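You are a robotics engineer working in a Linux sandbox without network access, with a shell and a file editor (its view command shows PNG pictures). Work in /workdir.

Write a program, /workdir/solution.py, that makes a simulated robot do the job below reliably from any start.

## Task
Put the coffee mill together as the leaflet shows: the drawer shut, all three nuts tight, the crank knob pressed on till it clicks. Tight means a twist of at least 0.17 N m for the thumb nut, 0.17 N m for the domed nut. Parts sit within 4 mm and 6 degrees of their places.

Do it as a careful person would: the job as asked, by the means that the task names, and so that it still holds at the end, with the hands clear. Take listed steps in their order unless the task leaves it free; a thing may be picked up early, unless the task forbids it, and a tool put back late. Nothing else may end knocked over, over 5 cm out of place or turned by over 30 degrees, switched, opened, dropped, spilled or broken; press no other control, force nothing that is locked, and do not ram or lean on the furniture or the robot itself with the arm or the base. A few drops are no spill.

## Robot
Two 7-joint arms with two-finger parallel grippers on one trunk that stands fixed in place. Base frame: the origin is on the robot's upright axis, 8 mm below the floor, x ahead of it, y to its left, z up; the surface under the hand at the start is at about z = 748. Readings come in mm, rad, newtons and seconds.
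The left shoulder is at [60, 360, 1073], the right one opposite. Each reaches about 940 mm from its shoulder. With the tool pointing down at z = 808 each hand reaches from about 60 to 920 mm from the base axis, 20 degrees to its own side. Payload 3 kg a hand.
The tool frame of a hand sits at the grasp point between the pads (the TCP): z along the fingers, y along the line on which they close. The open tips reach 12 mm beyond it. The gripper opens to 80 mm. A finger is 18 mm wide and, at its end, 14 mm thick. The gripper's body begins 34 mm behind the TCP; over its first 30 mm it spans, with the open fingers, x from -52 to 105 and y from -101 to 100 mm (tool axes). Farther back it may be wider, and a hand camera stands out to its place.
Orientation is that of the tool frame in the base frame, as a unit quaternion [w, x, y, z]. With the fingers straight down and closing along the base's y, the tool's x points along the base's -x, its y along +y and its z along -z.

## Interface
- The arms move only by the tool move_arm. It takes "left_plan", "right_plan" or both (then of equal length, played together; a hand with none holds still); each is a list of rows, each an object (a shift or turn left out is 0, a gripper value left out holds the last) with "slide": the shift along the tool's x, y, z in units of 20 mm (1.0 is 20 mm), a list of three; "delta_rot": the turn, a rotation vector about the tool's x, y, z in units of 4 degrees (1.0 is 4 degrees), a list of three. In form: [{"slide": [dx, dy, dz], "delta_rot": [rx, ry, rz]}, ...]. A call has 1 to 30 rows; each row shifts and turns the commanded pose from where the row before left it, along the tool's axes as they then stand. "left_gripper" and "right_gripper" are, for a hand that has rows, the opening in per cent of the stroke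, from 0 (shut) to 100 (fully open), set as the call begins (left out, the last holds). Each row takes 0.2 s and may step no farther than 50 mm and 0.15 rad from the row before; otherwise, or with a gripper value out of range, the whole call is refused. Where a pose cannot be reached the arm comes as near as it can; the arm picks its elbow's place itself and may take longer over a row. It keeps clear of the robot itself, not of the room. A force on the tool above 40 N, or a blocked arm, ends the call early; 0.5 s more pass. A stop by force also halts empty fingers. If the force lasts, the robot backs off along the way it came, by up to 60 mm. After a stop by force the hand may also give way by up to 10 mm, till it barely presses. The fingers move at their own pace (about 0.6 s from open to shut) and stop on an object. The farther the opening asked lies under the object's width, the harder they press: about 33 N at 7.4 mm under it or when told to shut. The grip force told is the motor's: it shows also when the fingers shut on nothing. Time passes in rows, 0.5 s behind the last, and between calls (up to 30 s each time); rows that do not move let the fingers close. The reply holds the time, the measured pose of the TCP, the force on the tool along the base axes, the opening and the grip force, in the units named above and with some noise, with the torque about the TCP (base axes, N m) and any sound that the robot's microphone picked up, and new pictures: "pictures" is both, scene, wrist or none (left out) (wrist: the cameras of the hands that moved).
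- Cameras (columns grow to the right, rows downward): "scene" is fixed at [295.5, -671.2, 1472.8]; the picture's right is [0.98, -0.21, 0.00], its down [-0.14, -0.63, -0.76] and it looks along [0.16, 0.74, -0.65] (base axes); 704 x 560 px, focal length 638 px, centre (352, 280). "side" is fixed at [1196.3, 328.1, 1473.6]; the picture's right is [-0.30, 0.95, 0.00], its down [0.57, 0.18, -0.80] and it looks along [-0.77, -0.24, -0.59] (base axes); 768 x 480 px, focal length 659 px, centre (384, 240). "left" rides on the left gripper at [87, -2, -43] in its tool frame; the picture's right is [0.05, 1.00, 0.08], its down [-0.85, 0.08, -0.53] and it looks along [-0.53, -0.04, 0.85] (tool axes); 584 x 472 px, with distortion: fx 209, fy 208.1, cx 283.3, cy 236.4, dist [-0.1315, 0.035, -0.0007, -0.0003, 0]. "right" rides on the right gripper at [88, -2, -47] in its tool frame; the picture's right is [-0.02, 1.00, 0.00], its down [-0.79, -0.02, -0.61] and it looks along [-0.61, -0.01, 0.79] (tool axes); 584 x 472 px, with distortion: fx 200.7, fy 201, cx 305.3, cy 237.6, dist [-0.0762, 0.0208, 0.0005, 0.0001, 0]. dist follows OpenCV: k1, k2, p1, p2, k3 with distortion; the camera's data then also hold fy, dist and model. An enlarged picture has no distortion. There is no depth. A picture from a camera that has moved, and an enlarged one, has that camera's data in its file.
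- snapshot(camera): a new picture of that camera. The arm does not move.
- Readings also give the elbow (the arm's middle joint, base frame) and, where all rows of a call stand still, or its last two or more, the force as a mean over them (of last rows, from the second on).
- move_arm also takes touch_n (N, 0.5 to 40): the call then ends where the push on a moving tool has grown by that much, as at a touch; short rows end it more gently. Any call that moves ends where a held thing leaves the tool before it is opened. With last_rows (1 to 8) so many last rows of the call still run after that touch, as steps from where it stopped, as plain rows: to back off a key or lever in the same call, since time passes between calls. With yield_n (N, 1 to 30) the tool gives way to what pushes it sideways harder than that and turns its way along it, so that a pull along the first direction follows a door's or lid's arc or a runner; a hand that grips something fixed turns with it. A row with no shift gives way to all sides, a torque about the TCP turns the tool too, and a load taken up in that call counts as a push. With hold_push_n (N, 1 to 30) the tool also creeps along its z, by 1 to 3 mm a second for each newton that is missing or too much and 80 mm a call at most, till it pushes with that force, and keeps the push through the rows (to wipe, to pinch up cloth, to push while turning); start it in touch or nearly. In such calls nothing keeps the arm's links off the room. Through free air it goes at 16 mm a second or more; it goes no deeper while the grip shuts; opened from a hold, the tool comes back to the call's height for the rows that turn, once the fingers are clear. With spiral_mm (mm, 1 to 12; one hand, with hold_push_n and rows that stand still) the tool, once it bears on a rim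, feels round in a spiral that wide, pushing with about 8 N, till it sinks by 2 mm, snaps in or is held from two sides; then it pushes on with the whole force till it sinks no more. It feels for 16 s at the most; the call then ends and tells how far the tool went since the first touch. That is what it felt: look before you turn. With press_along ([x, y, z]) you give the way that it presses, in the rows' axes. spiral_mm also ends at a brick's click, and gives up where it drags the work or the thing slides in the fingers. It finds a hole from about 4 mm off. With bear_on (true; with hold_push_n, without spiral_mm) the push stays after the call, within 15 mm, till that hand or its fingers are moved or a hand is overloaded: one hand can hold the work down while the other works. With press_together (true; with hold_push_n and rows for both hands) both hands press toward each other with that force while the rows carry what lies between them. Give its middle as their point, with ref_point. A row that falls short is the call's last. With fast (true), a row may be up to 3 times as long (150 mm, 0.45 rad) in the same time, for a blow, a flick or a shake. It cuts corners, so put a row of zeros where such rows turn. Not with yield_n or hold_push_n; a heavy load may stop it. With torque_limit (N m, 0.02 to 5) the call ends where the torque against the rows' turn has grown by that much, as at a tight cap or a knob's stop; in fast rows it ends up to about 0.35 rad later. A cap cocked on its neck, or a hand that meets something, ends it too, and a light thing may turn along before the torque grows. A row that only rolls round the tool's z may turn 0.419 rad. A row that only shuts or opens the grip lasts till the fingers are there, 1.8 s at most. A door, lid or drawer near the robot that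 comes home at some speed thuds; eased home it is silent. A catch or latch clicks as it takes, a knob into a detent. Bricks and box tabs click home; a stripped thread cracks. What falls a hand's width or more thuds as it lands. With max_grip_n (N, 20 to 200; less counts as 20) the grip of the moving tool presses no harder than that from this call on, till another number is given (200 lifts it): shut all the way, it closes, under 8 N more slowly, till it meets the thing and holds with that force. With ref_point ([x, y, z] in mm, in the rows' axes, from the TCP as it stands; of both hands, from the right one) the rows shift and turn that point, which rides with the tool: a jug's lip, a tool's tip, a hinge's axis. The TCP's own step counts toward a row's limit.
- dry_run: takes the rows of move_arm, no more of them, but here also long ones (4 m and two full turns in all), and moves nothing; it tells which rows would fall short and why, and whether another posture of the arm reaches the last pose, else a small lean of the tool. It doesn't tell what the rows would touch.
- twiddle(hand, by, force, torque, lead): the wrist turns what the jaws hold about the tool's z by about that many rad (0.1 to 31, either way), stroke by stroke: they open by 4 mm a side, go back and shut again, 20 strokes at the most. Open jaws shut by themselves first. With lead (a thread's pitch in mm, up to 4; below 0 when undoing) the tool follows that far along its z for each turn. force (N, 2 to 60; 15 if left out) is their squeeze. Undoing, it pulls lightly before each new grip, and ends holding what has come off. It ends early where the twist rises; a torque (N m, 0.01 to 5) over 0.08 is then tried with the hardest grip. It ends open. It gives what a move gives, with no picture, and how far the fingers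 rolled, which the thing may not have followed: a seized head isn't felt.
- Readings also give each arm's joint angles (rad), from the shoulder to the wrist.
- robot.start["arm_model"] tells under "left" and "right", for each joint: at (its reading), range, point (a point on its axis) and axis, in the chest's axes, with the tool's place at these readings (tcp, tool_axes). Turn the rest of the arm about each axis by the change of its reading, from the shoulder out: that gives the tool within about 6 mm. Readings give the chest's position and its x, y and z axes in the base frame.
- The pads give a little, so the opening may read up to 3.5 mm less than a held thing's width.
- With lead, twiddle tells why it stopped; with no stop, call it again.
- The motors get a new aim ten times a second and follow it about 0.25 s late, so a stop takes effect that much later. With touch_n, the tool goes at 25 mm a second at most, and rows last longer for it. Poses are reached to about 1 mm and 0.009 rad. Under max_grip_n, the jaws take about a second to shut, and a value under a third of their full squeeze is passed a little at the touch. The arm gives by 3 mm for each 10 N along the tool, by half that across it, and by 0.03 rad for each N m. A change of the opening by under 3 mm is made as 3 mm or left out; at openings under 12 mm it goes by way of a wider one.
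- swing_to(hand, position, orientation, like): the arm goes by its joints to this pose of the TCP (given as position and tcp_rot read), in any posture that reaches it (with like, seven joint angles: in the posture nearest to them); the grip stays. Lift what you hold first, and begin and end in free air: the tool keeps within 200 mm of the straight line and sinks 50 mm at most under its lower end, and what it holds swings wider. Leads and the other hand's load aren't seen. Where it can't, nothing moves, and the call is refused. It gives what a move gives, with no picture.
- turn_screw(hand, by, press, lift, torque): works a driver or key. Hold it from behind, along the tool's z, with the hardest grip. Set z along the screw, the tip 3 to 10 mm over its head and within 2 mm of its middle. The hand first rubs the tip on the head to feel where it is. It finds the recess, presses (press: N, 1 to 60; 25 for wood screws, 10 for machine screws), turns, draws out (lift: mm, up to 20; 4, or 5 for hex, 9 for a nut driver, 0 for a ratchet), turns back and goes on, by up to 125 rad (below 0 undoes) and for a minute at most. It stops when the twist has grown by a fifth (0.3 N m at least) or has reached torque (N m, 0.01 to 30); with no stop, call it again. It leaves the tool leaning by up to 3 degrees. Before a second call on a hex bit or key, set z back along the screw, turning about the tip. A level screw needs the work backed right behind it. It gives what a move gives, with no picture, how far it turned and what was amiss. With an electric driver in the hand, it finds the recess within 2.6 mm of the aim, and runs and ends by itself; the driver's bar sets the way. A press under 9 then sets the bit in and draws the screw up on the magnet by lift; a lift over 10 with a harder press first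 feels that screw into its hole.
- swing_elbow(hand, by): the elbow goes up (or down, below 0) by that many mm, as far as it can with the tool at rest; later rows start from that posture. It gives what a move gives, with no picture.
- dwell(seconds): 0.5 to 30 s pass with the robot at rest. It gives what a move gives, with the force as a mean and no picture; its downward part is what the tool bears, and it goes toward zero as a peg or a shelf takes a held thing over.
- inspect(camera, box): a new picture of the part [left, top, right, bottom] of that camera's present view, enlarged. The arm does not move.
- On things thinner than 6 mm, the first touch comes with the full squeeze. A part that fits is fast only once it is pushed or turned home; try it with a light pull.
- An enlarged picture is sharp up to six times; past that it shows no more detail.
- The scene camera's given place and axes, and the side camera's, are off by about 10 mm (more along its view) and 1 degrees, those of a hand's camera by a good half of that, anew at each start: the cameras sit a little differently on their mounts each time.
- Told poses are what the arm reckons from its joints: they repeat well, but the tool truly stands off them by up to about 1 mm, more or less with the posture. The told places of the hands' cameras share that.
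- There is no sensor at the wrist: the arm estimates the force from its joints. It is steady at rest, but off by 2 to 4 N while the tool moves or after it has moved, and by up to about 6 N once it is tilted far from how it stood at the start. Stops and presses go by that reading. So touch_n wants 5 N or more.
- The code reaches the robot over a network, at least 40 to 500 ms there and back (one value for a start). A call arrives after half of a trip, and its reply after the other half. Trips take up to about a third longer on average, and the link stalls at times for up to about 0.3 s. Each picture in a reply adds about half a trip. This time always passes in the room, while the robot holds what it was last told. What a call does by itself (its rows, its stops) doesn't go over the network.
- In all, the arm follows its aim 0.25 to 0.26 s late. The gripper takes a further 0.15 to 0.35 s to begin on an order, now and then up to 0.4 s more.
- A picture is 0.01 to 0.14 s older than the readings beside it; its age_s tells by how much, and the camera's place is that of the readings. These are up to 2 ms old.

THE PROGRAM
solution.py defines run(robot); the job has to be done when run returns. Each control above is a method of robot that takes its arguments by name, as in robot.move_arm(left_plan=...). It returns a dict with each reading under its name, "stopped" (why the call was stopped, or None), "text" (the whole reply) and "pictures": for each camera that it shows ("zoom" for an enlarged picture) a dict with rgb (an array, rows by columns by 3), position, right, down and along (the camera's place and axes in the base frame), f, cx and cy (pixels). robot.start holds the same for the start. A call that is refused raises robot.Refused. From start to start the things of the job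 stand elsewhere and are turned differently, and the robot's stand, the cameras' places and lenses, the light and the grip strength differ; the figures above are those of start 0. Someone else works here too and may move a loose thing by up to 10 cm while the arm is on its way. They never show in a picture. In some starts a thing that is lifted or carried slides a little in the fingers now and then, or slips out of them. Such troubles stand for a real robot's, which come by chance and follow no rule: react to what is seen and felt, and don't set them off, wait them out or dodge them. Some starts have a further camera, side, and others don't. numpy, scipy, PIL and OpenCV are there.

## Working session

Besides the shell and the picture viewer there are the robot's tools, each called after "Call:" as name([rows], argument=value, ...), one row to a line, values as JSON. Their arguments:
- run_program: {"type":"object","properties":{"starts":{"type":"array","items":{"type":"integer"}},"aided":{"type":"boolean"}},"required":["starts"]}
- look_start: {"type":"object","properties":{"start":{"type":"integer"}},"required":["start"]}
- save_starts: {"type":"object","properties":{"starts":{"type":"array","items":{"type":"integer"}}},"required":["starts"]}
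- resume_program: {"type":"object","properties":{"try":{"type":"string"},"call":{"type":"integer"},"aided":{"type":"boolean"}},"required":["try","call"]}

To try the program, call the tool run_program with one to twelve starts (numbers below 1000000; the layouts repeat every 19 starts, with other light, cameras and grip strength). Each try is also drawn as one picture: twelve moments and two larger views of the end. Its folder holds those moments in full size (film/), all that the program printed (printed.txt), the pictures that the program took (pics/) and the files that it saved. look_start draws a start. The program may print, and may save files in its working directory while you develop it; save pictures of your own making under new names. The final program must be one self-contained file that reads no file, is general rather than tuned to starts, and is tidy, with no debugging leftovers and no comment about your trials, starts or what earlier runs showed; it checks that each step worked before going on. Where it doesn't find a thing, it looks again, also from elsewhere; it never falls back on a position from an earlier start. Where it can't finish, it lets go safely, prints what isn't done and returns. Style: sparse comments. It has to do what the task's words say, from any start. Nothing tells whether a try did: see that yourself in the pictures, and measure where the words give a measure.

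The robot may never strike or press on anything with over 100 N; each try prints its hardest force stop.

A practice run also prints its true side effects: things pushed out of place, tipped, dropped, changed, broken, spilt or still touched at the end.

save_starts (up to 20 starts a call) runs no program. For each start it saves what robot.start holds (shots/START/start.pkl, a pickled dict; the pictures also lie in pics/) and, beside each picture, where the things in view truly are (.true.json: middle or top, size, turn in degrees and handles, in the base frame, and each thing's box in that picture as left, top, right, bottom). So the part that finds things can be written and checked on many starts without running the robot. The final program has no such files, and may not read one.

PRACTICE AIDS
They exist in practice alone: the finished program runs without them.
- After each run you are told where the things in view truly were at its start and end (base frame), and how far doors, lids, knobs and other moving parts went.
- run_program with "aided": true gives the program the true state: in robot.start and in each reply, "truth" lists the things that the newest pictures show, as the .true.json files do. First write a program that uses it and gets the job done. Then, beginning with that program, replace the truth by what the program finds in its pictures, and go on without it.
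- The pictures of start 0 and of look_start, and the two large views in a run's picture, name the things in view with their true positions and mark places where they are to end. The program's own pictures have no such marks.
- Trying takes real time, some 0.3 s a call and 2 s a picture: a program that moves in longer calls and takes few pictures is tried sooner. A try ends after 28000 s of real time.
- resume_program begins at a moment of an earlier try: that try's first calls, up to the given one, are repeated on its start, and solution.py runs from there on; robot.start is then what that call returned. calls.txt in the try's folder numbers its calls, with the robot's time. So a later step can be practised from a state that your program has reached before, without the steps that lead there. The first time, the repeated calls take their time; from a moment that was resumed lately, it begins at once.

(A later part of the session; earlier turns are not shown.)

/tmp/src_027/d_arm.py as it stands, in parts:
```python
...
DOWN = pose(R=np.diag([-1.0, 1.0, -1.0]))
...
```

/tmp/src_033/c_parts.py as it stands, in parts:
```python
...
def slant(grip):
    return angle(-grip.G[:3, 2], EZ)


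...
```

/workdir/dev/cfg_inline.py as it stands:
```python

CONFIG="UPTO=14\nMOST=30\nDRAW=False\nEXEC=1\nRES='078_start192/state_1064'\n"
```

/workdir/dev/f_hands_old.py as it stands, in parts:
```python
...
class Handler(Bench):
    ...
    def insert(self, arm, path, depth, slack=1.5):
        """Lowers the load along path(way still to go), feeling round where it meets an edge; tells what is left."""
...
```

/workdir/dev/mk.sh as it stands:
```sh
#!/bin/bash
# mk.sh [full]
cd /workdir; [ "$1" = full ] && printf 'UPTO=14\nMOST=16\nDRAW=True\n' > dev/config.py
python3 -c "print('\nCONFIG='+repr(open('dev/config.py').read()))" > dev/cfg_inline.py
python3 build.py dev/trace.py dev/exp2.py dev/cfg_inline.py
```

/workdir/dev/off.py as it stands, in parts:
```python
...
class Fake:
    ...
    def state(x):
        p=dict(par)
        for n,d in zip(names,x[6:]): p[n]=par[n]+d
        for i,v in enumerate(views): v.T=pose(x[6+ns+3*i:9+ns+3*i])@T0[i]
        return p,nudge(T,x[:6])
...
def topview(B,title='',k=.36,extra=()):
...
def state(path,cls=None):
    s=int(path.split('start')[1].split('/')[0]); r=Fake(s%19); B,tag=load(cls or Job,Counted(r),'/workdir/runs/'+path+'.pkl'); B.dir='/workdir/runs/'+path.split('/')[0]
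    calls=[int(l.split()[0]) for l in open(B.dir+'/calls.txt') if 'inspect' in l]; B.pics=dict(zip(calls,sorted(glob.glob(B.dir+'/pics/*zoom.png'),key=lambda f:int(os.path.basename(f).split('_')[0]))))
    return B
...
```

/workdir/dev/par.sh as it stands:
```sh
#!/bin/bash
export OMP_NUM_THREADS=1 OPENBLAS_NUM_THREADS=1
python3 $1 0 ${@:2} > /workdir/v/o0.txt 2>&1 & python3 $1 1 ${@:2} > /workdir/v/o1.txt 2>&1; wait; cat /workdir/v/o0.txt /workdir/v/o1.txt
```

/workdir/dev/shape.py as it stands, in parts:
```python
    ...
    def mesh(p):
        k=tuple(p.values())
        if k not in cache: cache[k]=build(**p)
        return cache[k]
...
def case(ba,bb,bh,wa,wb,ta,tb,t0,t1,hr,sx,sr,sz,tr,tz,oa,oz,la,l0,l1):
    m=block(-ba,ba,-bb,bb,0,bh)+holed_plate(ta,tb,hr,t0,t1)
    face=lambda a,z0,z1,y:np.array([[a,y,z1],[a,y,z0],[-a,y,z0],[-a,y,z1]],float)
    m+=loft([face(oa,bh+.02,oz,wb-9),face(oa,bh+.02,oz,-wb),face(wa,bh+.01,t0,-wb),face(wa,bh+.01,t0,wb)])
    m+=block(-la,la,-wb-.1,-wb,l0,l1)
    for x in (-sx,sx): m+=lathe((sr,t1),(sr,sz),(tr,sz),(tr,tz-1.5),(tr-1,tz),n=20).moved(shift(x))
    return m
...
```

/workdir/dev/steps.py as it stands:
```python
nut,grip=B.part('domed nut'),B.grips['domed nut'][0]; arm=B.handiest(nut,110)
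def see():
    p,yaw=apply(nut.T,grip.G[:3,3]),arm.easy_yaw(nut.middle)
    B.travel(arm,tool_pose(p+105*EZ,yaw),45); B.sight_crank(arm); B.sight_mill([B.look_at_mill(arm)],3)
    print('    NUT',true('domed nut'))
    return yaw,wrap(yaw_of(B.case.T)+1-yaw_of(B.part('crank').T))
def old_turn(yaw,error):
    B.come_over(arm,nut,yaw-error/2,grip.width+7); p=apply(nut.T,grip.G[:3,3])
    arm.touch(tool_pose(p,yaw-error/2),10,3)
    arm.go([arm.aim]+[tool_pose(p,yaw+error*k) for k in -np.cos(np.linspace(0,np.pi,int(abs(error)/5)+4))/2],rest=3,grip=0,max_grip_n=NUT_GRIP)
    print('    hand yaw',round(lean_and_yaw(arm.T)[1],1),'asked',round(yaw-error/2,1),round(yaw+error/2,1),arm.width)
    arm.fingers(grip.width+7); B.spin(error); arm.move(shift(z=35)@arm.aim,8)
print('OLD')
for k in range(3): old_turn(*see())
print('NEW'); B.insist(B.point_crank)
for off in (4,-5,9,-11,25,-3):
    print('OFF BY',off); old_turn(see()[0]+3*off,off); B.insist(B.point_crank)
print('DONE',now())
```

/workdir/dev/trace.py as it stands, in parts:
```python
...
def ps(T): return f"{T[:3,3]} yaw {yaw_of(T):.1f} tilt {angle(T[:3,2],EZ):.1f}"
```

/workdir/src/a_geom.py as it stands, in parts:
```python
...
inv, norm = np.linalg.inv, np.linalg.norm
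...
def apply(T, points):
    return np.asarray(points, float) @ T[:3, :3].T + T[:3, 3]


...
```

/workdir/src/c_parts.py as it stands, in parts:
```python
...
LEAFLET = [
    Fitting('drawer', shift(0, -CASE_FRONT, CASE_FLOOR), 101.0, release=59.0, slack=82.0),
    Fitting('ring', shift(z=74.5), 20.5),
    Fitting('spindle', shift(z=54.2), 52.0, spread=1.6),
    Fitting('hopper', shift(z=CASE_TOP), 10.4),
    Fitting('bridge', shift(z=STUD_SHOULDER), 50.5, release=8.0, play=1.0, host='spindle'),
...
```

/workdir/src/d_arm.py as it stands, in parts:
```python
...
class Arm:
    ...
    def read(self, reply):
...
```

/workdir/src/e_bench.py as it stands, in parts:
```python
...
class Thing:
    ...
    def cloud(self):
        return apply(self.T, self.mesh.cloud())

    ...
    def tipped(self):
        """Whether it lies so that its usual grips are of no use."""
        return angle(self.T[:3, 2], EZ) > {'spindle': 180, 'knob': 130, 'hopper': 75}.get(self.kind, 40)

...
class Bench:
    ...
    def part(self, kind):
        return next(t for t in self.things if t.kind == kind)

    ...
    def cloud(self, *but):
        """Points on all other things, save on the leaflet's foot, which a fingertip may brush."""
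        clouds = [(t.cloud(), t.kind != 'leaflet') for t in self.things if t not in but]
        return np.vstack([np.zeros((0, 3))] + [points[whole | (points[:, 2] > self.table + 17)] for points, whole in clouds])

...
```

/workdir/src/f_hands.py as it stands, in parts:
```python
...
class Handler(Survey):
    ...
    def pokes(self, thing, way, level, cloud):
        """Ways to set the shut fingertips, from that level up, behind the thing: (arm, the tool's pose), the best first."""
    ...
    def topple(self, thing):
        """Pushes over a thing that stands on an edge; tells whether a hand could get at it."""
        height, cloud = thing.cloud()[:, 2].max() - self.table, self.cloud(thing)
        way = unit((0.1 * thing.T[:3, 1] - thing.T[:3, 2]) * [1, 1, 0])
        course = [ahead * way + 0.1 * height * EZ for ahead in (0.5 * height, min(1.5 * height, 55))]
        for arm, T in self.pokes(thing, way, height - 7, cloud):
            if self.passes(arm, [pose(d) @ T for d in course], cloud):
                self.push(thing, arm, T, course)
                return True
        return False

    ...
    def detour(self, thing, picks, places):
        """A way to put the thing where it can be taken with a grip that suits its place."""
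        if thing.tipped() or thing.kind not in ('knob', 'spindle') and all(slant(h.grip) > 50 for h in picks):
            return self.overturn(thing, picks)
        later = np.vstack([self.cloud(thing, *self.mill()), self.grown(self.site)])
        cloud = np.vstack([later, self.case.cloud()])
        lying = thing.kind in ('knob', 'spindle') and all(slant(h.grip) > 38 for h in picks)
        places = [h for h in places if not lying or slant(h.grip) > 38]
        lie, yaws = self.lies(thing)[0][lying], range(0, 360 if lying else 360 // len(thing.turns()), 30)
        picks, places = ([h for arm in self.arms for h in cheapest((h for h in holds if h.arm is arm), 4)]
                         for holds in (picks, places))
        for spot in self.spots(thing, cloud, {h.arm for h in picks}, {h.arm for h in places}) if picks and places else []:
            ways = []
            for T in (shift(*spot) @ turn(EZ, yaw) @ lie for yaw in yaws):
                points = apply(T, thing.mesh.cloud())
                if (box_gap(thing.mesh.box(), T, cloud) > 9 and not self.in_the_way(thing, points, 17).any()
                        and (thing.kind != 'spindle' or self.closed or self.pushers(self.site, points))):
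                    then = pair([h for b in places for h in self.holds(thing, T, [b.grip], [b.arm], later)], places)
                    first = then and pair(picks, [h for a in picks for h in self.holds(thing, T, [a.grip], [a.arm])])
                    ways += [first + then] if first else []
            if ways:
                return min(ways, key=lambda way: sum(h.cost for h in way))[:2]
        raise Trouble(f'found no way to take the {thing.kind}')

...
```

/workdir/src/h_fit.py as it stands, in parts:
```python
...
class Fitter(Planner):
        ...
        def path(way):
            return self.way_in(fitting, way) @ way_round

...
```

View /workdir/v/a.png

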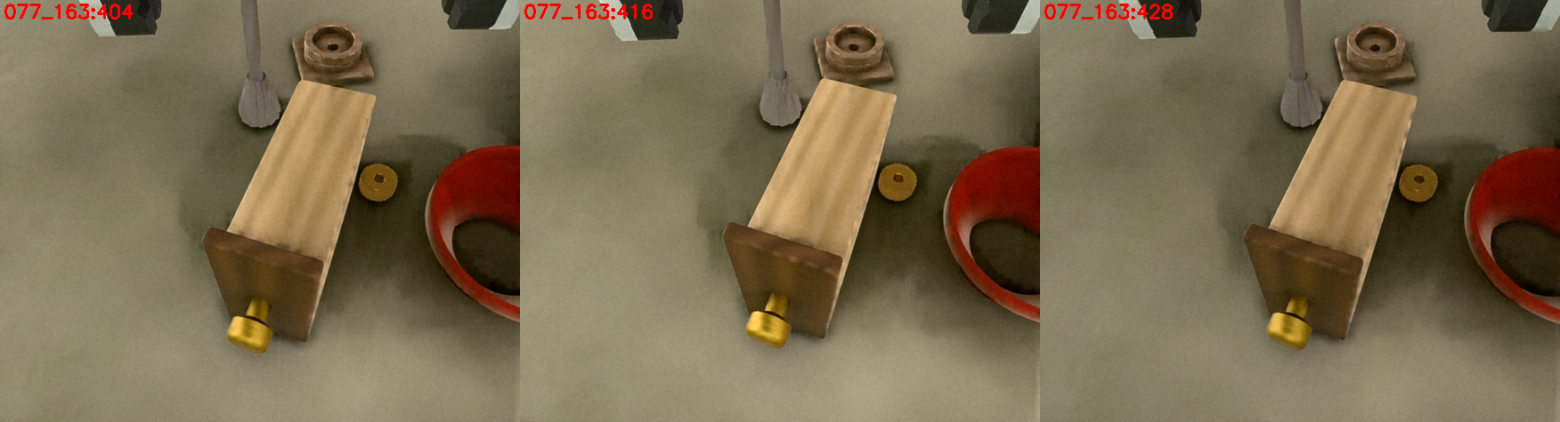

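Call:
resume_program(try="078_start192", call=1064, aided=true)

```text
start 192: the program ran to its end; ended at 2429 s after 281 calls; force stops 0; side effects: none; picture: runs/080_start192/film.png
truly, at the start (base frame, mm): mill case middle [587.0, 279.0, 817.0], turned 17.0 degrees; grounds drawer middle [388.0, 633.0, 757.0], turned 137.0 degrees; burr ring middle [619.0, 422.0, 750.0], turned -173.0 degrees; burr spindle middle [583.0, 497.0, 806.0], turned 70.0 degrees; bean hopper middle [303.0, 387.0, 758.0], turned 23.0 degrees; bridge bar middle [615.0, -17.0, 751.0], turned -90.0 degrees; half lid middle [350.0, -90.0, 746.0], turned 45.0 degrees; half lid middle [422.0, 60.0, 746.0], turned -24.0 degrees; spacer sleeve middle [321.0, 90.0, 740.0], turned 125.0 degrees; setting ring middle [373.0, 276.0, 737.0], turned -105.0 degrees; crank arm middle [606.0, -191.0, 746.0], turned -116.0 degrees; thumb nut middle [439.0, 199.0, 740.0], turned -102.0 degrees; thumb nut middle [324.0, -2.0, 740.0], turned -59.0 degrees; domed nut middle [363.0, 184.0, 743.0], turned 23.0 degrees; crank knob middle [617.0, 154.0, 748.0], turned -8.0 degrees; parts rest middle [597.0, -5.0, 740.0], turned -49.0 degrees
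truly, at the end (base frame, mm): mill case middle [588.0, 304.0, 817.0], turned -28.0 degrees; grounds drawer middle [578.0, 284.0, 769.0], turned -28.0 degrees; burr ring middle [588.0, 304.0, 827.0], turned -137.0 degrees; burr spindle middle [588.0, 303.0, 862.0], turned 58.0 degrees; bean hopper middle [588.0, 305.0, 857.0], turned 72.0 degrees; bridge bar middle [588.0, 304.0, 886.0], turned -28.0 degrees; half lid middle [573.0, 275.0, 888.0], turned 152.0 degrees; half lid middle [604.0, 333.0, 888.0], turned -27.0 degrees; spacer sleeve middle [588.0, 304.0, 896.0], turned 113.0 degrees; setting ring middle [588.0, 303.0, 908.0], turned -119.0 degrees; crank arm middle [626.0, 284.0, 925.0], turned -26.0 degrees; thumb nut middle [642.0, 275.0, 896.0], turned -165.0 degrees; thumb nut middle [533.0, 332.0, 896.0], turned -116.0 degrees; domed nut middle [588.0, 303.0, 933.0], turned 159.0 degrees; crank knob middle [668.0, 264.0, 941.0], turned -127.0 degrees; leaflet middle [820.0, 293.0, 876.0], turned -80.0 degrees
```

```bash
cd /workdir && cat > /tmp/d163.py <<'EOF'
exec(open('/workdir/dev/off.py').read())
B=state('077_start163/state_452'); t=B.part('drawer'); print(B.table,B.scale); print(t.T); V=t.mesh.V; print(V.min(0),V.max(0))
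P=t.cloud(); L=apply(inv(t.T),P)
for y in range(-30,111,10):
    m=abs(L[:,1]-y)<5
    if m.any(): print(y,(P[m,2].min()-B.table).round(1),(P[m,2].max()-B.table).round(1))
print(apply(inv(t.T),[739.6,407.6,837.3]))
EOF
python3 /tmp/d163.py; sed -n 85,112p src/c_parts.py; sed -n 150,240p src/e_survey.py; grep -n "'drawer'" src/c_parts.py
```

```text
737.934543360763 1.0421442426432463
[[  0.     0.47   0.88 660.49]
 [ -0.    -0.88   0.47 413.31]
 [  1.    -0.     0.   784.95]
 [  0.     0.     0.     1.  ]]
[-47.07 -28.76   0.  ] [ 47.07 105.36  47.73]
-30 37.1 57.0
-20 37.1 57.0
-10 -0.1 94.1
0 -0.1 94.1
10 5.8 88.2
20 5.8 88.2
30 5.8 88.2
40 5.8 88.2
50 5.8 88.2
60 5.8 88.2
70 5.8 88.2
80 5.8 88.2
90 5.8 88.2
100 5.8 88.2
110 5.8 88.2
[52.35 42.55 66.93]
TIPPED = {
    'drawer': [turn(EY, 90), turn(EY, -90), turn(EX, 183.2), turn(EX, -90)],
    'ring': [turn(EY, 79.8), turn(EY, 180)],
    'spindle': [turn(EY, 95.7)],
    'hopper': [turn(EY, 63.4), turn(EY, 180)],
    'bridge': [turn(EX, 90)],
    'thumb nut': [turn(EY, 90), turn(EY, 180)],
    'lid': [*(turn(EX, tilt) for tilt in (132, -134.5, 180, 83)), *(turn(unit([-0.3, y, 0]), 150.5) for y in (-0.39, 0.39))],
    'sleeve': [turn(EY, 90)],
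    'setting ring': [turn(EY, 90) @ turn(EZ, roll) for roll in (0, 10, 20)],
    'crank': [turn(EX, 90), turn(EX, -90), turn(EY, 190.2)],
    'domed nut': [turn(EY, 90), turn(EY, 139)],
    'knob': [turn(EY, tilt) for tilt in (78.9, 99, 125, 180)],
    'holder': [turn(EY, 180)],
}
# the ranges of log(red / green), log(green / blue) and log(brightness)
BRASS, STEEL = ((-0.1, 0.7, 3.3), (0.55, 3.0, 5.1)), ((-0.2, -0.15, 4.0), (0.3, 0.42, 5.5))
IRON, WOOD = ((-0.5, -0.25, 2.0), (0.35, 0.45, 3.8)), ((0.05, 0.15, 3.5), (0.55, 1.2, 5.3))
STUFF = {'ring': STEEL, 'spindle': STEEL, 'sleeve': STEEL, 'bridge': IRON, 'crank': IRON, 'lid': BRASS, 'thumb nut': BRASS,
         'setting ring': BRASS, 'domed nut': BRASS, 'hopper': ((0.6, -0.3, 2.8), (2.2, 1.6, 4.5))}
# where a part that lies on a wrong side can be pinched: x, y, z, its width there and the yaw of the pads
WAISTS = {'drawer': [(*DRAWER_KNOB, 18.6, -90)], 'ring': [(0, 0, 25.0, 53.0, 0)], 'hopper': [(0, 0, 7.0, 60.6, 0)],
          'thumb nut': [(0, 0, 6.0, 23.0, 0)], 'sleeve': [(0, 0, 6.3, 16.6, 0)], 'domed nut': [(0, 0, 7.7, 21.4, 0)],
          'setting ring': [(0, 0, 3.7, 37.3, yaw) for yaw in (0, 30, 60)], 'knob': [(0, 0, 9.0, 20.5, 0)],
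          'crank': [(70, 0, 3.6, 13.1, 0), (CRANK_PIN_X, 0, 20.0, 7.2, 90), (CRANK_PIN_X, 0, 20.0, 7.2, -90)]}
# the heights at which a fallen part may come to lie in or on another thing
PERCHES = {'case': CASE_TOP, 'drawer': 3.5, 'lid': 8.45, 'rest': 4.0}
STANDS = {'bridge': 'rest', 'spindle': 'holder'}
    def resting(self, thing, tilt, height=0.0):
        """The pose of a thing that lies on the table with that tilt, its middle over the base's origin."""
        x, y, _ = apply(tilt, thing.mesh.corners().mean(0))
        return shift(-x, -y, self.table + height - apply(tilt, thing.mesh.V)[:, 2].min()) @ tilt

    def lies(self, thing):
        """The usual ways for a thing to lie, and the others."""
        upright = [self.resting(thing, np.eye(4), z) for z in (0, REST_TOP)]
        tipped = [self.resting(thing, tilt) for tilt in TIPPED.get(thing.kind, [])]
        if thing.kind in ('knob', 'holder') or thing.kind == 'spindle' and self.ground is not None:
            return upright[:1] + tipped[:1], tipped[1:]
        return upright if thing.kind == 'bridge' else upright[:1], tipped

    def candidates(self, thing, maps, area, lies):
        """Where the thing may be, as (pose, quality), if it lies in one of the given ways."""
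        mesh, stances, found = thing.mesh, [], []
        step = np.clip(np.ptp(mesh.V, axis=0)[:2].min() / 12, 2, 4).round()
        for T in lies:
            n = TURNS.get(thing.kind, ROUND) if abs(T[2, 2]) > 0.999 else 1
            radius = norm(apply(T, mesh.V)[:, :2], axis=1).max()
            yaws = [0] if n == ROUND else np.arange(0, 360 / n, np.degrees(1.6 * step / radius))
            stances += [turn(EZ, yaw) @ T for yaw in yaws]
        for _, T in search(mesh, stances, maps, area, step, 8) if stances else []:
            views = showing(maps, apply(T, mesh.corners().mean(0)))
            found += [self.judge(thing, T, views, [3, 3, 0.3, 0, 0, 6], 4)] if views else []
        return sorted(found, key=lambda f: -f[1])

    def judge(self, thing, T, views, prior, reach):
        """The pose of a thing near T, and how much what lies there looks like it."""
        T, quality = self.refit(thing, views, prior, reach, T)
        points = apply(T, thing.mesh.cloud()[::3])
        others, colours = self.solids(points.mean(0), thing), [np.zeros((1, 3))]
        for view in views:
            pixels = view.project(points[~hidden(points, view.eye, others + view.blockers)])
            colours.append(sample(view.rgb, pixels[view.inside(pixels)]))
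        r, g, b = np.log(np.median(np.vstack(colours), axis=0) + 8.0)
        colour = np.array([r - g, g - b, (r + g + b) / 3])
        off_colour = norm(colour - np.clip(colour, *STUFF.get(thing.kind, WOOD)))
        overlap = [t.encloses(points).mean() - 0.4 * (t.kind != 'leaflet') for t in self.things
                   if t is not thing and t.size < 2.5 * thing.size or t.kind == 'leaflet']
        unseen = 1 - max(map(len, colours)) / len(points)
        sunk = self.table - points[:, 2].min()
        doubts = [min(0.4 * off_colour, 0.2), 0.5 * max(overlap, default=0), unseen - 0.55, 0.1 * (sunk - 1.2)]
        if thing.kind == 'drawer' and T[2, 2] < -0.9:
            doubts.append(0.11)  # all the edges of an upturned drawer show on an upright one too
        if thing.kind in LOOK_ALIKE and all(box_gap(mesh.box(), at, points) > 4 for mesh, at in others):
            doubts.append(0.03 * (-sunk - 4))
        return T, quality - np.maximum(doubts, 0).sum()

    def recognise(self, thing, views, leeway=0.0):
        """Corrects a loose thing's pose by close views; tells whether it is there."""
        T, quality = self.judge(thing, thing.T, views, LEVEL, 5)
        reverse, inverse = (pose(thing.middle) @ turn(axis, 180) @ pose(-thing.middle) @ thing.T for axis in (EZ, EX))
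        if thing.kind == 'thumb nut':
            T, quality = clearly_better(self.judge(thing, inverse, views, LEVEL, 5), (T, quality))
        if thing.kind == 'setting ring':
            hole = square_hole().scaled(self.scale)
            yaw = max((0, -30, 30), key=lambda yaw: fit(hole, T @ turn(EZ, yaw), views, [0.3, 0.3, 0, 0, 0, 1], 0.6)[1])
            T, quality = self.judge(thing, T @ turn(EZ, yaw), views, LEVEL, 2)
        if quality < 0.6:
            starts = (reverse, LEVEL), (thing.T, PROPPED), (shift(z=4) @ thing.T, PROPPED)
            T, quality = clearly_better(best_fit(self.judge(thing, P, views, prior, 4) for P, prior in starts), (T, quality))
        rival = 0.0
        if thing.kind in LOOK_ALIKE and T[2, 2] > -0.9:
            own, rival = (fit(self.meshes[kind], T, views, LEVEL, 3)[1] for kind in (thing.kind, LOOK_ALIKE[thing.kind]))
            rival -= own
        print('  see', thing.kind, ps(T), round(quality, 2), round(rival, 2))  #DEV
        if quality + leeway + self.patience < (GOOD_FIT if thing.kind in STUFF else MILL_FIT) or rival > 0:
            return False
        thing.T = T
        return True

    def look_at(self, thing, poses):
        corners, wider = (np.vstack([apply(T, thing.mesh.corners(margin)) for T in poses]) for margin in (0, 15))
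        x, y, z = corners.mean(0)
        return self.vantage(corners, [(x, y, z + h) for h in (130, 220, 310)], thing).look(wider)

    def look_closer(self, thing, starts):
        """Looks from near at where the thing seems to be, trying every way that it may lie there."""
        views, level = [self.look_at(thing, [thing.T])], shift(z=thing.cloud()[:, 2].min() - self.table)
        found = [self.judge(thing, T, views, LEVEL, 5) for T in starts]
        if best_fit(found)[1] < 0.6:
            maps = [EdgeMap(mosaic(views, thing.corners(25)))]
            for lie in sum(self.lies(thing), []):
                found += [self.judge(thing, T, views, LEVEL, 3)
                          for T, _ in self.candidates(thing, maps, around(thing.middle, 80), [level @ lie])[:2]]
        found.sort(key=lambda f: -f[1])
        thing.T = clearly_better(best_fit(self.judge(thing, T, views, PROPPED, 4) for T, _ in found[:4]), found[0])[0]
        return self.recognise(thing, views)

    def single_out(self, thing, found):
43:        'drawer': loft([oblong(-39.55, 39.55, 0, 101.1, 0), oblong(-39.55, 39.55, 0, 101.1, 40.1),
82:TURNS = {'case': 1, 'drawer': 1, 'spindle': 4, 'bridge': 2, 'lid': 1, 'setting ring': 4, 'crank': 1,
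86:    'drawer': [turn(EY, 90), turn(EY, -90), turn(EX, 183.2), turn(EX, -90)],
106:WAISTS = {'drawer': [(*DRAWER_KNOB, 18.6, -90)], 'ring': [(0, 0, 25.0, 53.0, 0)], 'hopper': [(0, 0, 7.0, 60.6, 0)],
111:PERCHES = {'case': CASE_TOP, 'drawer': 3.5, 'lid': 8.45, 'rest': 4.0}
121:    Fitting('drawer', shift(0, -CASE_FRONT, CASE_FLOOR), 101.0, release=59.0, slack=82.0),
161:        'drawer': [g for x in (-37.57, 37.57) for g in grips((x, 18, 40), 3.5, (90,), 20, pitches=(-20,))
```

```bash
cd /workdir && grep "^OLD\|^NEW\|^OFF\|  crank \|NUT\|hand yaw\|TROUBLE\|DONE\|FAILED\|trying" runs/080_start192/log.txt | sed 's/\[.*\] yaw/yaw/' | cut -c1-150
```

```text
OLD
  crank yaw 5.1 tilt 0.0 0.59 T:cra yaw -23 T:spi yaw 61 T:set yaw -116 T:cas yaw -28
    NUT T:dom yaw 162
    hand yaw -52.7 asked -49.0 -53.1 20.7
  crank yaw 4.1 tilt 0.0 0.65 T:cra yaw -24 T:spi yaw 60 T:set yaw -117 T:cas yaw -28
    NUT T:dom yaw 161
    hand yaw -52.3 asked -49.6 -52.6 20.7
  crank yaw 4.0 tilt 0.0 0.64 T:cra yaw -24 T:spi yaw 60 T:set yaw -117 T:cas yaw -28
    NUT T:dom yaw 161
    hand yaw -52.9 asked -49.6 -52.6 20.7
NEW
  crank yaw 3.9 tilt 0.0 0.64 T:cra yaw -24 T:spi yaw 60 T:set yaw -117 T:cas yaw -28
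  crank yaw 4.4 tilt 0.0 0.65 T:cra yaw -24 T:spi yaw 61 T:set yaw -116 T:cas yaw -28
  crank yaw 1.8 tilt 0.0 0.68 T:cra yaw -26 T:spi yaw 58 T:set yaw -119 T:cas yaw -28
OFF BY 4
  crank yaw 1.7 tilt 0.0 0.67 T:cra yaw -26 T:spi yaw 58 T:set yaw -119 T:cas yaw -28
    NUT T:dom yaw 159
    hand yaw -37.0 asked -41.1 -37.1 21.4
  crank yaw 5.8 tilt 0.0 0.68 T:cra yaw -22 T:spi yaw 63 T:set yaw -114 T:cas yaw -28
  crank yaw 3.1 tilt 0.0 0.64 T:cra yaw -25 T:spi yaw 59 T:set yaw -118 T:cas yaw -28
  crank yaw 2.7 tilt 0.0 0.67 T:cra yaw -25 T:spi yaw 59 T:set yaw -118 T:cas yaw -28
  crank yaw 1.2 tilt 0.0 0.67 T:cra yaw -27 T:spi yaw 58 T:set yaw -119 T:cas yaw -28
OFF BY -5
  crank yaw 0.9 tilt 0.0 0.67 T:cra yaw -27 T:spi yaw 58 T:set yaw -119 T:cas yaw -28
    NUT T:dom yaw 158
    hand yaw -68.7 asked -63.6 -68.6 20.7
  crank yaw -4.1 tilt 0.0 0.69 T:cra yaw -32 T:spi yaw 53 T:set yaw -124 T:cas yaw -28
  crank yaw 0.8 tilt 0.0 0.68 T:cra yaw -27 T:spi yaw 58 T:set yaw -119 T:cas yaw -28
OFF BY 9
  crank yaw 0.8 tilt 0.0 0.68 T:cra yaw -27 T:spi yaw 58 T:set yaw -119 T:cas yaw -28
    NUT T:dom yaw 158
    hand yaw -19.9 asked -28.6 -19.6 20.7
  crank yaw 5.1 tilt 0.0 0.64 T:cra yaw -23 T:spi yaw 62 T:set yaw -115 T:cas yaw -28
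  crank yaw 3.4 tilt 0.0 0.65 T:cra yaw -25 T:spi yaw 60 T:set yaw -117 T:cas yaw -28
  crank yaw 2.0 tilt 0.0 0.68 T:cra yaw -26 T:spi yaw 58 T:set yaw -119 T:cas yaw -28
OFF BY -11
  crank yaw 1.8 tilt 0.0 0.68 T:cra yaw -26 T:spi yaw 58 T:set yaw -119 T:cas yaw -28
    NUT T:dom yaw 159
    hand yaw -89.8 asked -78.6 -89.6 21.4
  crank yaw -9.5 tilt 0.0 0.66 T:cra yaw -37 T:spi yaw 47 T:set yaw -130 T:cas yaw -28
  crank yaw 1.3 tilt 0.0 0.68 T:cra yaw -26 T:spi yaw 58 T:set yaw -119 T:cas yaw -28
OFF BY 25
  crank yaw 1.4 tilt 0.0 0.68 T:cra yaw -26 T:spi yaw 58 T:set yaw -119 T:cas yaw -28
    NUT T:dom yaw 159
    hand yaw 36.4 asked 11.4 36.4 20.7
  crank yaw 24.5 tilt 0.0 0.63 T:cra yaw -3 T:spi yaw 81 T:set yaw -96 T:cas yaw -28
  crank yaw 0.3 tilt 0.0 0.67 T:cra yaw -27 T:spi yaw 57 T:set yaw -120 T:cas yaw -28
OFF BY -3
  crank yaw 0.2 tilt 0.0 0.69 T:cra yaw -27 T:spi yaw 57 T:set yaw -120 T:cas yaw -28
    NUT T:dom yaw 158
    hand yaw -61.5 asked -58.6 -61.6 20.7
  crank yaw -2.6 tilt 0.0 0.68 T:cra yaw -30 T:spi yaw 54 T:set yaw -123 T:cas yaw -28
  crank yaw 1.3 tilt 0.0 0.67 T:cra yaw -26 T:spi yaw 58 T:set yaw -119 T:cas yaw -28
DONE t=2427 n=1345
```

```bash
cd /workdir && cat > /tmp/e.py <<'EOF'
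import sys; sys.path.insert(0,'/workdir/dev'); from ed import *
sub('''        for arm, T in self.pokes(thing, way, height - 7, cloud):
''','''        below = 20 if thing.kind == 'drawer' and abs(thing.T[2, 0]) > 0.7 else 7  # its front stands out over its side
        for arm, T in self.pokes(thing, way, height - below, cloud):
''',1)
EOF
python3 /tmp/e.py; cat > /tmp/h153.py <<'EOF'
exec(open('/workdir/dev/off.py').read())
B=state('077_start153/state_125'); t=B.part('hopper'); print(ps(t.T),t.T[:3,2],t.tipped())
picks=B.picks(t)
for h in picks: print(h.arm.side,round(h.cost,1),round(slant(h.grip)),ps(h.T@h.grip.G@DOWN),h.grip.exact)
ft=[f for f in LEAFLET if f.kind=='hopper'][0]
places=list(B.places(t,ft,B.case.T)); print(len(places),{h.arm.side for h in places})
try: print(B.detour(t,picks,places))
except Trouble as e: print(e)
cv2.imwrite('/workdir/v/a.png',topview(B,k=.6))
EOF
python3 /tmp/h153.py; grep -n "hopper" runs/077_start153/log.txt | head -20 | cut -c1-200; cat dev/steps_throw.py; sed -n '/def tipped/,/^$/p' src/e_bench.py; sed -n '/on its side, it is taken/,+14p' src/e_bench.py; sed -n '/def holds(/,/^$/p' src/e_bench.py
```

```text
[751.91 374.62 770.05] yaw 16.8 tilt 63.4 [0.86 0.26 0.45] False
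left 9.5 54 [766.61 367.34 822.88] yaw -43.5 tilt 40.4 False
left 10.0 47 [766.61 367.34 822.88] yaw -48.5 tilt 34.9 False
12 {'left', 'right'}
found no way to take the hopper
15: find hopper [([445.0, 126.0], 0.72)]
34:carry hopper to [732.   460.   743.35] yaw 180.0 tilt 0.0
35:take hopper left 8.6 lean 33 open 14 t=111 n=82
36:  see hopper [444.53 125.99 743.26] yaw 121.6 tilt 0.0 0.69 0.0
37:  see hopper [444.81 125.66 743.25] yaw 122.5 tilt 0.0 0.65 0.0
41:####  hopper t=164 n=99
42:take hopper left 10.4 lean 36 open 14 t=164 n=99
43:  see hopper [730.81 460.7  743.32] yaw 164.9 tilt 0.0 0.71 0.0
44:  see hopper [730.85 460.19 743.26] yaw 163.4 tilt 0.0 0.68 0.0
47: find hopper [([752.0, 375.0], 0.72), ([762.0, 368.0], 0.28)]
48:  see hopper [751.91 374.62 770.05] yaw 16.8 tilt 63.4 0.75 0.0
49:## lies hopper [751.91 374.62 770.05] yaw 16.8 tilt 63.4 T: d[ 0.22  0.37 -0.45] yaw 48 tilt 63
50:found no way to take the hopper; trying again
53:found no way to take the hopper; trying again
56:found no way to take the hopper; trying again
59:found no way to take the hopper; trying again
62:found no way to take the hopper; trying again
65:found no way to take the hopper; trying again
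68:found no way to take the hopper; trying again
71:found no way to take the hopper; trying again
seed=int(os.getcwd().split('start')[-1]); rng=np.random.default_rng(seed+C.get('SEED',0))
TR['most']=999
def throw(t,want):
    picks=B.uncover(t); pick=picks[0]
    if want>50:
        leaning=[h for h in picks if angle(-(h.T@h.grip.G)[:3,2],EZ)>35]
        if leaning: pick=leaning[0]
    B.take(t,pick); a=pick.arm; cloud=B.cloud(t); best=None
    for spot in B.spots(t,cloud,[a])[:2]:
        for k in range(400):
            d=rng.normal(size=2); T=tool_pose((*spot,B.table+110+(60 if t.kind=='spindle' else 0)),a.easy_yaw(spot)+rng.uniform(-90,90),np.r_[unit(d)*np.radians(rng.uniform(20,48)),0])
            e=abs(angle((T@a.hold)[:3,2],EZ)-want)+(30*abs((T@a.hold)[2,0]) if t.kind in ('bridge','crank','lid') else 0)
            if (not best or e<best[0]) and a.strain(T)<9 and B.room(a,T,60,cloud)>15 and B.reaches(a,T): best=e,T
    B.travel(a,best[1]); t.T=a.T@a.hold; a.fingers(min(a.width+30,80)); a.rows([STILL]*8)
    raise Trouble('thrown')
B.insist(B.make_room)
for kind,want in C['KINDS'][seed]:
    t=B.part(kind); f=next(f for f in LEAFLET if f.kind==kind); print('#### ',kind,now())
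    try:
        for k in range(3):
            try: throw(t,want)
            except Trouble as e:
                print(e); B.lost+=e.things; B.insist(B.recover)
                if str(e)=='thrown': break
        print('## lies',kind,ps(t.T),true(kind,B,t))
        B.insist(B.fetch,t,f); a=[a for a in B.arms if a.load][0]; B.check_hold(a); print('## got',kind,true(kind,B,t),now())
        B.insist(B.unload)
    except Exception as e:
        print('## GAVE UP',kind,now(),traceback.format_exc()[-400:]); B.lost=[]
        try: B.free_hands(); B.lost=[]; B.unload()
        except Exception as e: print('## stuck',e); break
    def tipped(self):
        """Whether it lies so that its usual grips are of no use."""
        return angle(self.T[:3, 2], EZ) > {'spindle': 180, 'knob': 130, 'hopper': 75}.get(self.kind, 40)

        if thing.kind == 'hopper' and 0.2 < T[2, 2] < 0.8:  # on its side, it is taken by its upper wall
            poses = [P for P in poses if P[2, 1] > 3 * abs(P[2, 0])]
        for grip in grips or (pinches(thing.kind, self.scale) if thing.tipped() else self.grips[thing.kind]):
            tools = np.array(poses) @ grip.G
            downward = np.flatnonzero((tools[:, 2, 2] < -0.6) & (np.abs(tools[:, 2, 1]) < 0.7))
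            for arm in arms or self.arms:
                best = None
                for strain, k in sorted((arm.strain(tools[k]) + 6 * abs(tools[k, 2, 1]), k) for k in downward):
                    if strain + grip.cost + 1 >= (best.cost if best else np.inf):
                        break
                    gap, spare = self.finger_room(arm, tools[k], grip.width, cloud)
                    cost = strain + grip.cost + 12 / np.clip(gap, 0.1, 12) + 14 / spare - 1
                    if gap > 2 and (not best or cost < best.cost) and self.comes_down(arm, tools[k], grip.width + spare, cloud):
                        best = Hold(cost, arm, grip, poses[k], grip.width + spare)
                if best:
    def holds(self, thing, T, grips=None, arms=None, cloud=None):
        """For each arm and grip, the best way to have the hand on the thing when it stands at T."""
        cloud = self.cloud(thing) if cloud is None else cloud
        cloud = cloud[norm((cloud - T[:3, 3])[:, :2], axis=1) < 420]
        poses = [T @ S for S in thing.turns()]
        if thing.kind == 'hopper' and 0.2 < T[2, 2] < 0.8:  # on its side, it is taken by its upper wall
            poses = [P for P in poses if P[2, 1] > 3 * abs(P[2, 0])]
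        for grip in grips or (pinches(thing.kind, self.scale) if thing.tipped() else self.grips[thing.kind]):
            tools = np.array(poses) @ grip.G
            downward = np.flatnonzero((tools[:, 2, 2] < -0.6) & (np.abs(tools[:, 2, 1]) < 0.7))
            for arm in arms or self.arms:
                best = None
                for strain, k in sorted((arm.strain(tools[k]) + 6 * abs(tools[k, 2, 1]), k) for k in downward):
                    if strain + grip.cost + 1 >= (best.cost if best else np.inf):
                        break
                    gap, spare = self.finger_room(arm, tools[k], grip.width, cloud)
                    cost = strain + grip.cost + 12 / np.clip(gap, 0.1, 12) + 14 / spare - 1
                    if gap > 2 and (not best or cost < best.cost) and self.comes_down(arm, tools[k], grip.width + spare, cloud):
                        best = Hold(cost, arm, grip, poses[k], grip.width + spare)
                if best:
                    yield best
```

```bash
cd /workdir && cat > /tmp/e.py <<'EOF'
import sys; sys.path.insert(0,'/workdir/dev'); from ed import *
sub("all(slant(h.grip) > 50 for h in picks)","all(slant(h.grip) > 46 for h in picks)",1)
EOF
python3 /tmp/e.py; sed -i 's/^try: print(B.detour(t,picks,places))/try: print([(round(h.cost,1),ps(h.T),round(slant(h.grip))) for h in B.detour(t,picks,places)])/' /tmp/h153.py; python3 /tmp/h153.py; time dev/par.sh dev/t_plan.py "range(19)" 2>&1 | cut -c1-160 | tail -45
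```

```text
[751.91 374.62 770.05] yaw 16.8 tilt 63.4 [0.86 0.26 0.45] False
left 9.5 54 [766.61 367.34 822.88] yaw -43.5 tilt 40.4 False
left 10.0 47 [766.61 367.34 822.88] yaw -48.5 tilt 34.9 False
12 {'left', 'right'}
[(np.float64(9.5), '[751.91 374.62 770.05] yaw 113.7 tilt 63.4', 54), (np.float64(13.0), '[756.99 307.34 747.77] yaw 44.7 tilt 8.6', 54)]
0 [setL7>6] casL1 | 23 
2 casL1 | 22 
4 [sleL1>1] casL1 | 31 
6 [sleR1>1] casL2 | 24 
8 [thuR4>3] casR4 | 22 
10 | 21 
12 [hopL8>8] | 25 
14 [craR1>1] casR3 | 29 
16 [spiL1>1] [knoR12>9] [domR1>1] [thuL1>1] casL1 | 36 
18 [lidL1>1] | 33 
1 [hopL9>9] | 23 
3 casL1 | 23 
5 casR1 | 20 
7 casR4 | 20 
9 casR1 | 22 
11 [thuL6>4] | 24 
13 [setL1>1] casL1 | 37 
15 [draR3>4] [sleL2>1] casL1 | 25 
17 casR1 | 24 
real	4m28.975s
user	8m4.130s
sys	0m0.494s
```

```bash
cd /workdir && cp dev/steps_throw.py dev/steps.py && sed -i "s/+(30\*abs((T@a.hold)\[2,0\]) if t.kind in ('bridge','crank','lid') else 0)/+(30*abs((T@a.hold)[2,0]) if t.kind in ('bridge','crank','lid') else 80*abs((T@a.hold)[2,1]) if t.kind=='drawer' else 0)/" dev/steps.py && grep -c "80\*abs" dev/steps.py && cat > dev/config.py <<'EOF'
UPTO=14
MOST=70
DRAW=False
EXEC=1
KINDS={153:[('hopper',65),('drawer',90),('drawer',90)],
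163:[('drawer',90),('drawer',90),('hopper',65)],
157:[('drawer',90),('drawer',90),('hopper',65)],
166:[('drawer',90),('drawer',90),('hopper',65)]}
EOF
dev/mk.sh
```

```text
1
2789 lines
```

Call:
run_program(starts=[153,163,157,166], aided=true)

```text
start 153: the program ran to its end; ended at 360 s after 230 calls; force stops 0; side effects: the hand isn't clear of wj mill drawer; picture: runs/081_start153/film.png
truly, at the start (base frame, mm): mill case middle [610.0, 125.0, 822.0], turned -95.0 degrees; grounds drawer middle [584.0, 478.0, 766.0], turned -170.0 degrees; burr ring middle [789.0, 188.0, 759.0], turned -124.0 degrees; burr spindle middle [560.0, 317.0, 811.0], turned 86.0 degrees; bean hopper middle [445.0, 126.0, 766.0], turned -29.0 degrees; bridge bar middle [718.0, -79.0, 760.0], turned -87.0 degrees; half lid middle [542.0, -227.0, 755.0], turned 30.0 degrees; half lid middle [477.0, -8.0, 755.0], turned 3.0 degrees; spacer sleeve middle [771.0, 118.0, 749.0], turned -163.0 degrees; setting ring middle [461.0, -62.0, 747.0], turned 29.0 degrees; crank arm middle [779.0, -23.0, 755.0], turned -57.0 degrees; thumb nut middle [565.0, -37.0, 749.0], turned 109.0 degrees; thumb nut middle [426.0, 237.0, 749.0], turned 125.0 degrees; domed nut middle [716.0, -251.0, 752.0], turned -141.0 degrees; crank knob middle [457.0, -261.0, 757.0], turned -90.0 degrees; spindle holder middle [641.0, 341.0, 754.0], turned -127.0 degrees
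truly, at the end (base frame, mm): mill case middle [610.0, 125.0, 822.0], turned -95.0 degrees; grounds drawer middle [540.0, 448.0, 766.0], turned -120.0 degrees; burr ring middle [789.0, 188.0, 759.0], turned -124.0 degrees; burr spindle middle [560.0, 317.0, 811.0], turned 86.0 degrees; bean hopper middle [732.0, 460.0, 766.0], turned 19.0 degrees; bridge bar middle [718.0, -79.0, 760.0], turned -87.0 degrees; half lid middle [542.0, -227.0, 755.0], turned 30.0 degrees; half lid middle [477.0, -8.0, 755.0], turned 3.0 degrees; spacer sleeve middle [771.0, 118.0, 749.0], turned -163.0 degrees; setting ring middle [461.0, -62.0, 747.0], turned 29.0 degrees; crank arm middle [779.0, -23.0, 755.0], turned -57.0 degrees; thumb nut middle [565.0, -37.0, 749.0], turned 109.0 degrees; thumb nut middle [426.0, 237.0, 749.0], turned 125.0 degrees; domed nut middle [716.0, -251.0, 752.0], turned -141.0 degrees; crank knob middle [457.0, -261.0, 757.0], turned -90.0 degrees; spindle holder middle [641.0, 341.0, 754.0], turned -127.0 degrees

start 163: the program ran to its end; ended at 467 s after 260 calls; force stops 0; side effects: the hand isn't clear of wj mill hopper; picture: runs/081_start163/film.png
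truly, at the start (base frame, mm): mill case middle [608.0, 129.0, 822.0], turned -65.0 degrees; grounds drawer middle [617.0, 444.0, 762.0], turned -167.0 degrees; burr ring middle [779.0, 169.0, 755.0], turned 173.0 degrees; burr spindle middle [803.0, 331.0, 811.0], turned -14.0 degrees; bean hopper middle [580.0, 277.0, 762.0], turned 74.0 degrees; bridge bar middle [664.0, -121.0, 755.0], turned 63.0 degrees; half lid middle [451.0, -315.0, 750.0], turned 177.0 degrees; half lid middle [730.0, -341.0, 750.0], turned -19.0 degrees; spacer sleeve middle [553.0, -106.0, 745.0], turned -16.0 degrees; setting ring middle [772.0, -113.0, 742.0], turned -87.0 degrees; crank arm middle [780.0, 12.0, 751.0], turned -4.0 degrees; thumb nut middle [750.0, 72.0, 745.0], turned 150.0 degrees; thumb nut middle [525.0, -47.0, 745.0], turned 87.0 degrees; domed nut middle [526.0, -206.0, 747.0], turned -96.0 degrees; crank knob middle [471.0, -77.0, 752.0], turned -126.0 degrees; parts rest middle [660.0, -114.0, 744.0], turned -91.0 degrees
truly, at the end (base frame, mm): mill case middle [608.0, 129.0, 822.0], turned -65.0 degrees; grounds drawer middle [600.0, -284.0, 762.0], turned -60.0 degrees; burr ring middle [779.0, 169.0, 755.0], turned 173.0 degrees; burr spindle middle [803.0, 331.0, 811.0], turned -14.0 degrees; bean hopper middle [588.0, 436.0, 762.0], turned 56.0 degrees; bridge bar middle [664.0, -121.0, 755.0], turned 63.0 degrees; half lid middle [451.0, -315.0, 750.0], turned 177.0 degrees; half lid middle [727.0, -348.0, 750.0], turned -20.0 degrees; spacer sleeve middle [553.0, -106.0, 745.0], turned -16.0 degrees; setting ring middle [772.0, -113.0, 742.0], turned -87.0 degrees; crank arm middle [780.0, 12.0, 751.0], turned -4.0 degrees; thumb nut middle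 [696.0, 315.0, 745.0], turned 117.0 degrees; thumb nut middle [525.0, -47.0, 745.0], turned 87.0 degrees; domed nut middle [526.0, -206.0, 747.0], turned -96.0 degrees; crank knob middle [471.0, -77.0, 752.0], turned -126.0 degrees; spindle holder middle [809.0, 242.0, 750.0], turned -124.0 degrees

start 157: the program ran to its end; ended at 411 s after 248 calls; force stops 0; side effects: the hand isn't clear of wj mill hopper; picture: runs/081_start157/film.png
truly, at the start (base frame, mm): mill case middle [557.0, 62.0, 819.0], turned 22.0 degrees; grounds drawer middle [466.0, 265.0, 759.0], turned -46.0 degrees; burr ring middle [485.0, 464.0, 752.0], turned 44.0 degrees; burr spindle middle [643.0, 383.0, 808.0], turned -39.0 degrees; bean hopper middle [624.0, 503.0, 759.0], turned -94.0 degrees; bridge bar middle [633.0, -176.0, 752.0], turned -96.0 degrees; half lid middle [390.0, -334.0, 747.0], turned -109.0 degrees; half lid middle [540.0, -349.0, 747.0], turned 69.0 degrees; spacer sleeve middle [400.0, -28.0, 742.0], turned -178.0 degrees; setting ring middle [506.0, -96.0, 739.0], turned 6.0 degrees; crank arm middle [766.0, 61.0, 748.0], turned -64.0 degrees; thumb nut middle [568.0, -56.0, 742.0], turned -109.0 degrees; thumb nut middle [407.0, 122.0, 742.0], turned -41.0 degrees; domed nut middle [666.0, -374.0, 745.0], turned 118.0 degrees; crank knob middle [766.0, -33.0, 749.0], turned 119.0 degrees; parts rest middle [607.0, -173.0, 741.0], turned -96.0 degrees
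truly, at the end (base frame, mm): mill case middle [559.0, 120.0, 819.0], turned 37.0 degrees; grounds drawer middle [433.0, 255.0, 759.0], turned 0.0 degrees; burr ring middle [485.0, 464.0, 752.0], turned 44.0 degrees; burr spindle middle [643.0, 383.0, 808.0], turned -39.0 degrees; bean hopper middle [624.0, 519.0, 759.0], turned -103.0 degrees; bridge bar middle [633.0, -176.0, 752.0], turned -96.0 degrees; half lid middle [390.0, -334.0, 747.0], turned -109.0 degrees; half lid middle [540.0, -349.0, 747.0], turned 69.0 degrees; spacer sleeve middle [400.0, -28.0, 742.0], turned -178.0 degrees; setting ring middle [506.0, -96.0, 739.0], turned 6.0 degrees; crank arm middle [766.0, 61.0, 748.0], turned -64.0 degrees; thumb nut middle [568.0, -56.0, 742.0], turned -109.0 degrees; thumb nut middle [407.0, 122.0, 742.0], turned -41.0 degrees; domed nut middle [666.0, -374.0, 745.0], turned 118.0 degrees; crank knob middle [766.0, -33.0, 749.0], turned 119.0 degrees; spindle holder middle [727.0, 196.0, 747.0], turned -84.0 degrees

start 166: the program ran to its end; ended at 690 s after 337 calls; force stops 0; side effects: the hand isn't clear of wj mill hopper; picture: runs/081_start166/film.png
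truly, at the start (base frame, mm): mill case middle [628.0, 105.0, 817.0], turned 39.0 degrees; grounds drawer middle [555.0, 347.0, 757.0], turned -12.0 degrees; burr ring middle [696.0, 363.0, 750.0], turned 96.0 degrees; burr spindle middle [380.0, 267.0, 806.0], turned -179.0 degrees; bean hopper middle [457.0, 124.0, 757.0], turned -93.0 degrees; bridge bar middle [682.0, -81.0, 750.0], turned -89.0 degrees; half lid middle [539.0, -244.0, 745.0], turned 164.0 degrees; half lid middle [877.0, -125.0, 745.0], turned -41.0 degrees; spacer sleeve middle [803.0, -31.0, 740.0], turned 61.0 degrees; setting ring middle [455.0, -18.0, 737.0], turned -144.0 degrees; crank arm middle [520.0, -103.0, 746.0], turned 102.0 degrees; thumb nut middle [442.0, -122.0, 740.0], turned 23.0 degrees; thumb nut middle [726.0, -237.0, 740.0], turned 69.0 degrees; domed nut middle [643.0, -333.0, 743.0], turned 55.0 degrees; crank knob middle [777.0, -336.0, 747.0], turned 62.0 degrees; spindle holder middle [679.0, 278.0, 745.0], turned -84.0 degrees
truly, at the end (base frame, mm): mill case middle [606.0, 103.0, 817.0], turned -64.0 degrees; grounds drawer middle [445.0, 16.0, 757.0], turned -30.0 degrees; burr ring middle [696.0, 363.0, 750.0], turned 96.0 degrees; burr spindle middle [380.0, 267.0, 806.0], turned -179.0 degrees; bean hopper middle [492.0, 244.0, 757.0], turned -127.0 degrees; bridge bar middle [682.0, -81.0, 750.0], turned -89.0 degrees; half lid middle [539.0, -244.0, 745.0], turned 164.0 degrees; half lid middle [877.0, -125.0, 745.0], turned -41.0 degrees; spacer sleeve middle [803.0, -31.0, 740.0], turned 61.0 degrees; setting ring middle [420.0, 125.0, 737.0], turned -149.0 degrees; crank arm middle [520.0, -103.0, 746.0], turned 102.0 degrees; thumb nut middle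 [442.0, -122.0, 740.0], turned 23.0 degrees; thumb nut middle [726.0, -237.0, 740.0], turned 69.0 degrees; domed nut middle [643.0, -333.0, 743.0], turned 55.0 degrees; crank knob middle [777.0, -336.0, 747.0], turned 62.0 degrees; spindle holder middle [679.0, 278.0, 745.0], turned -84.0 degrees
```

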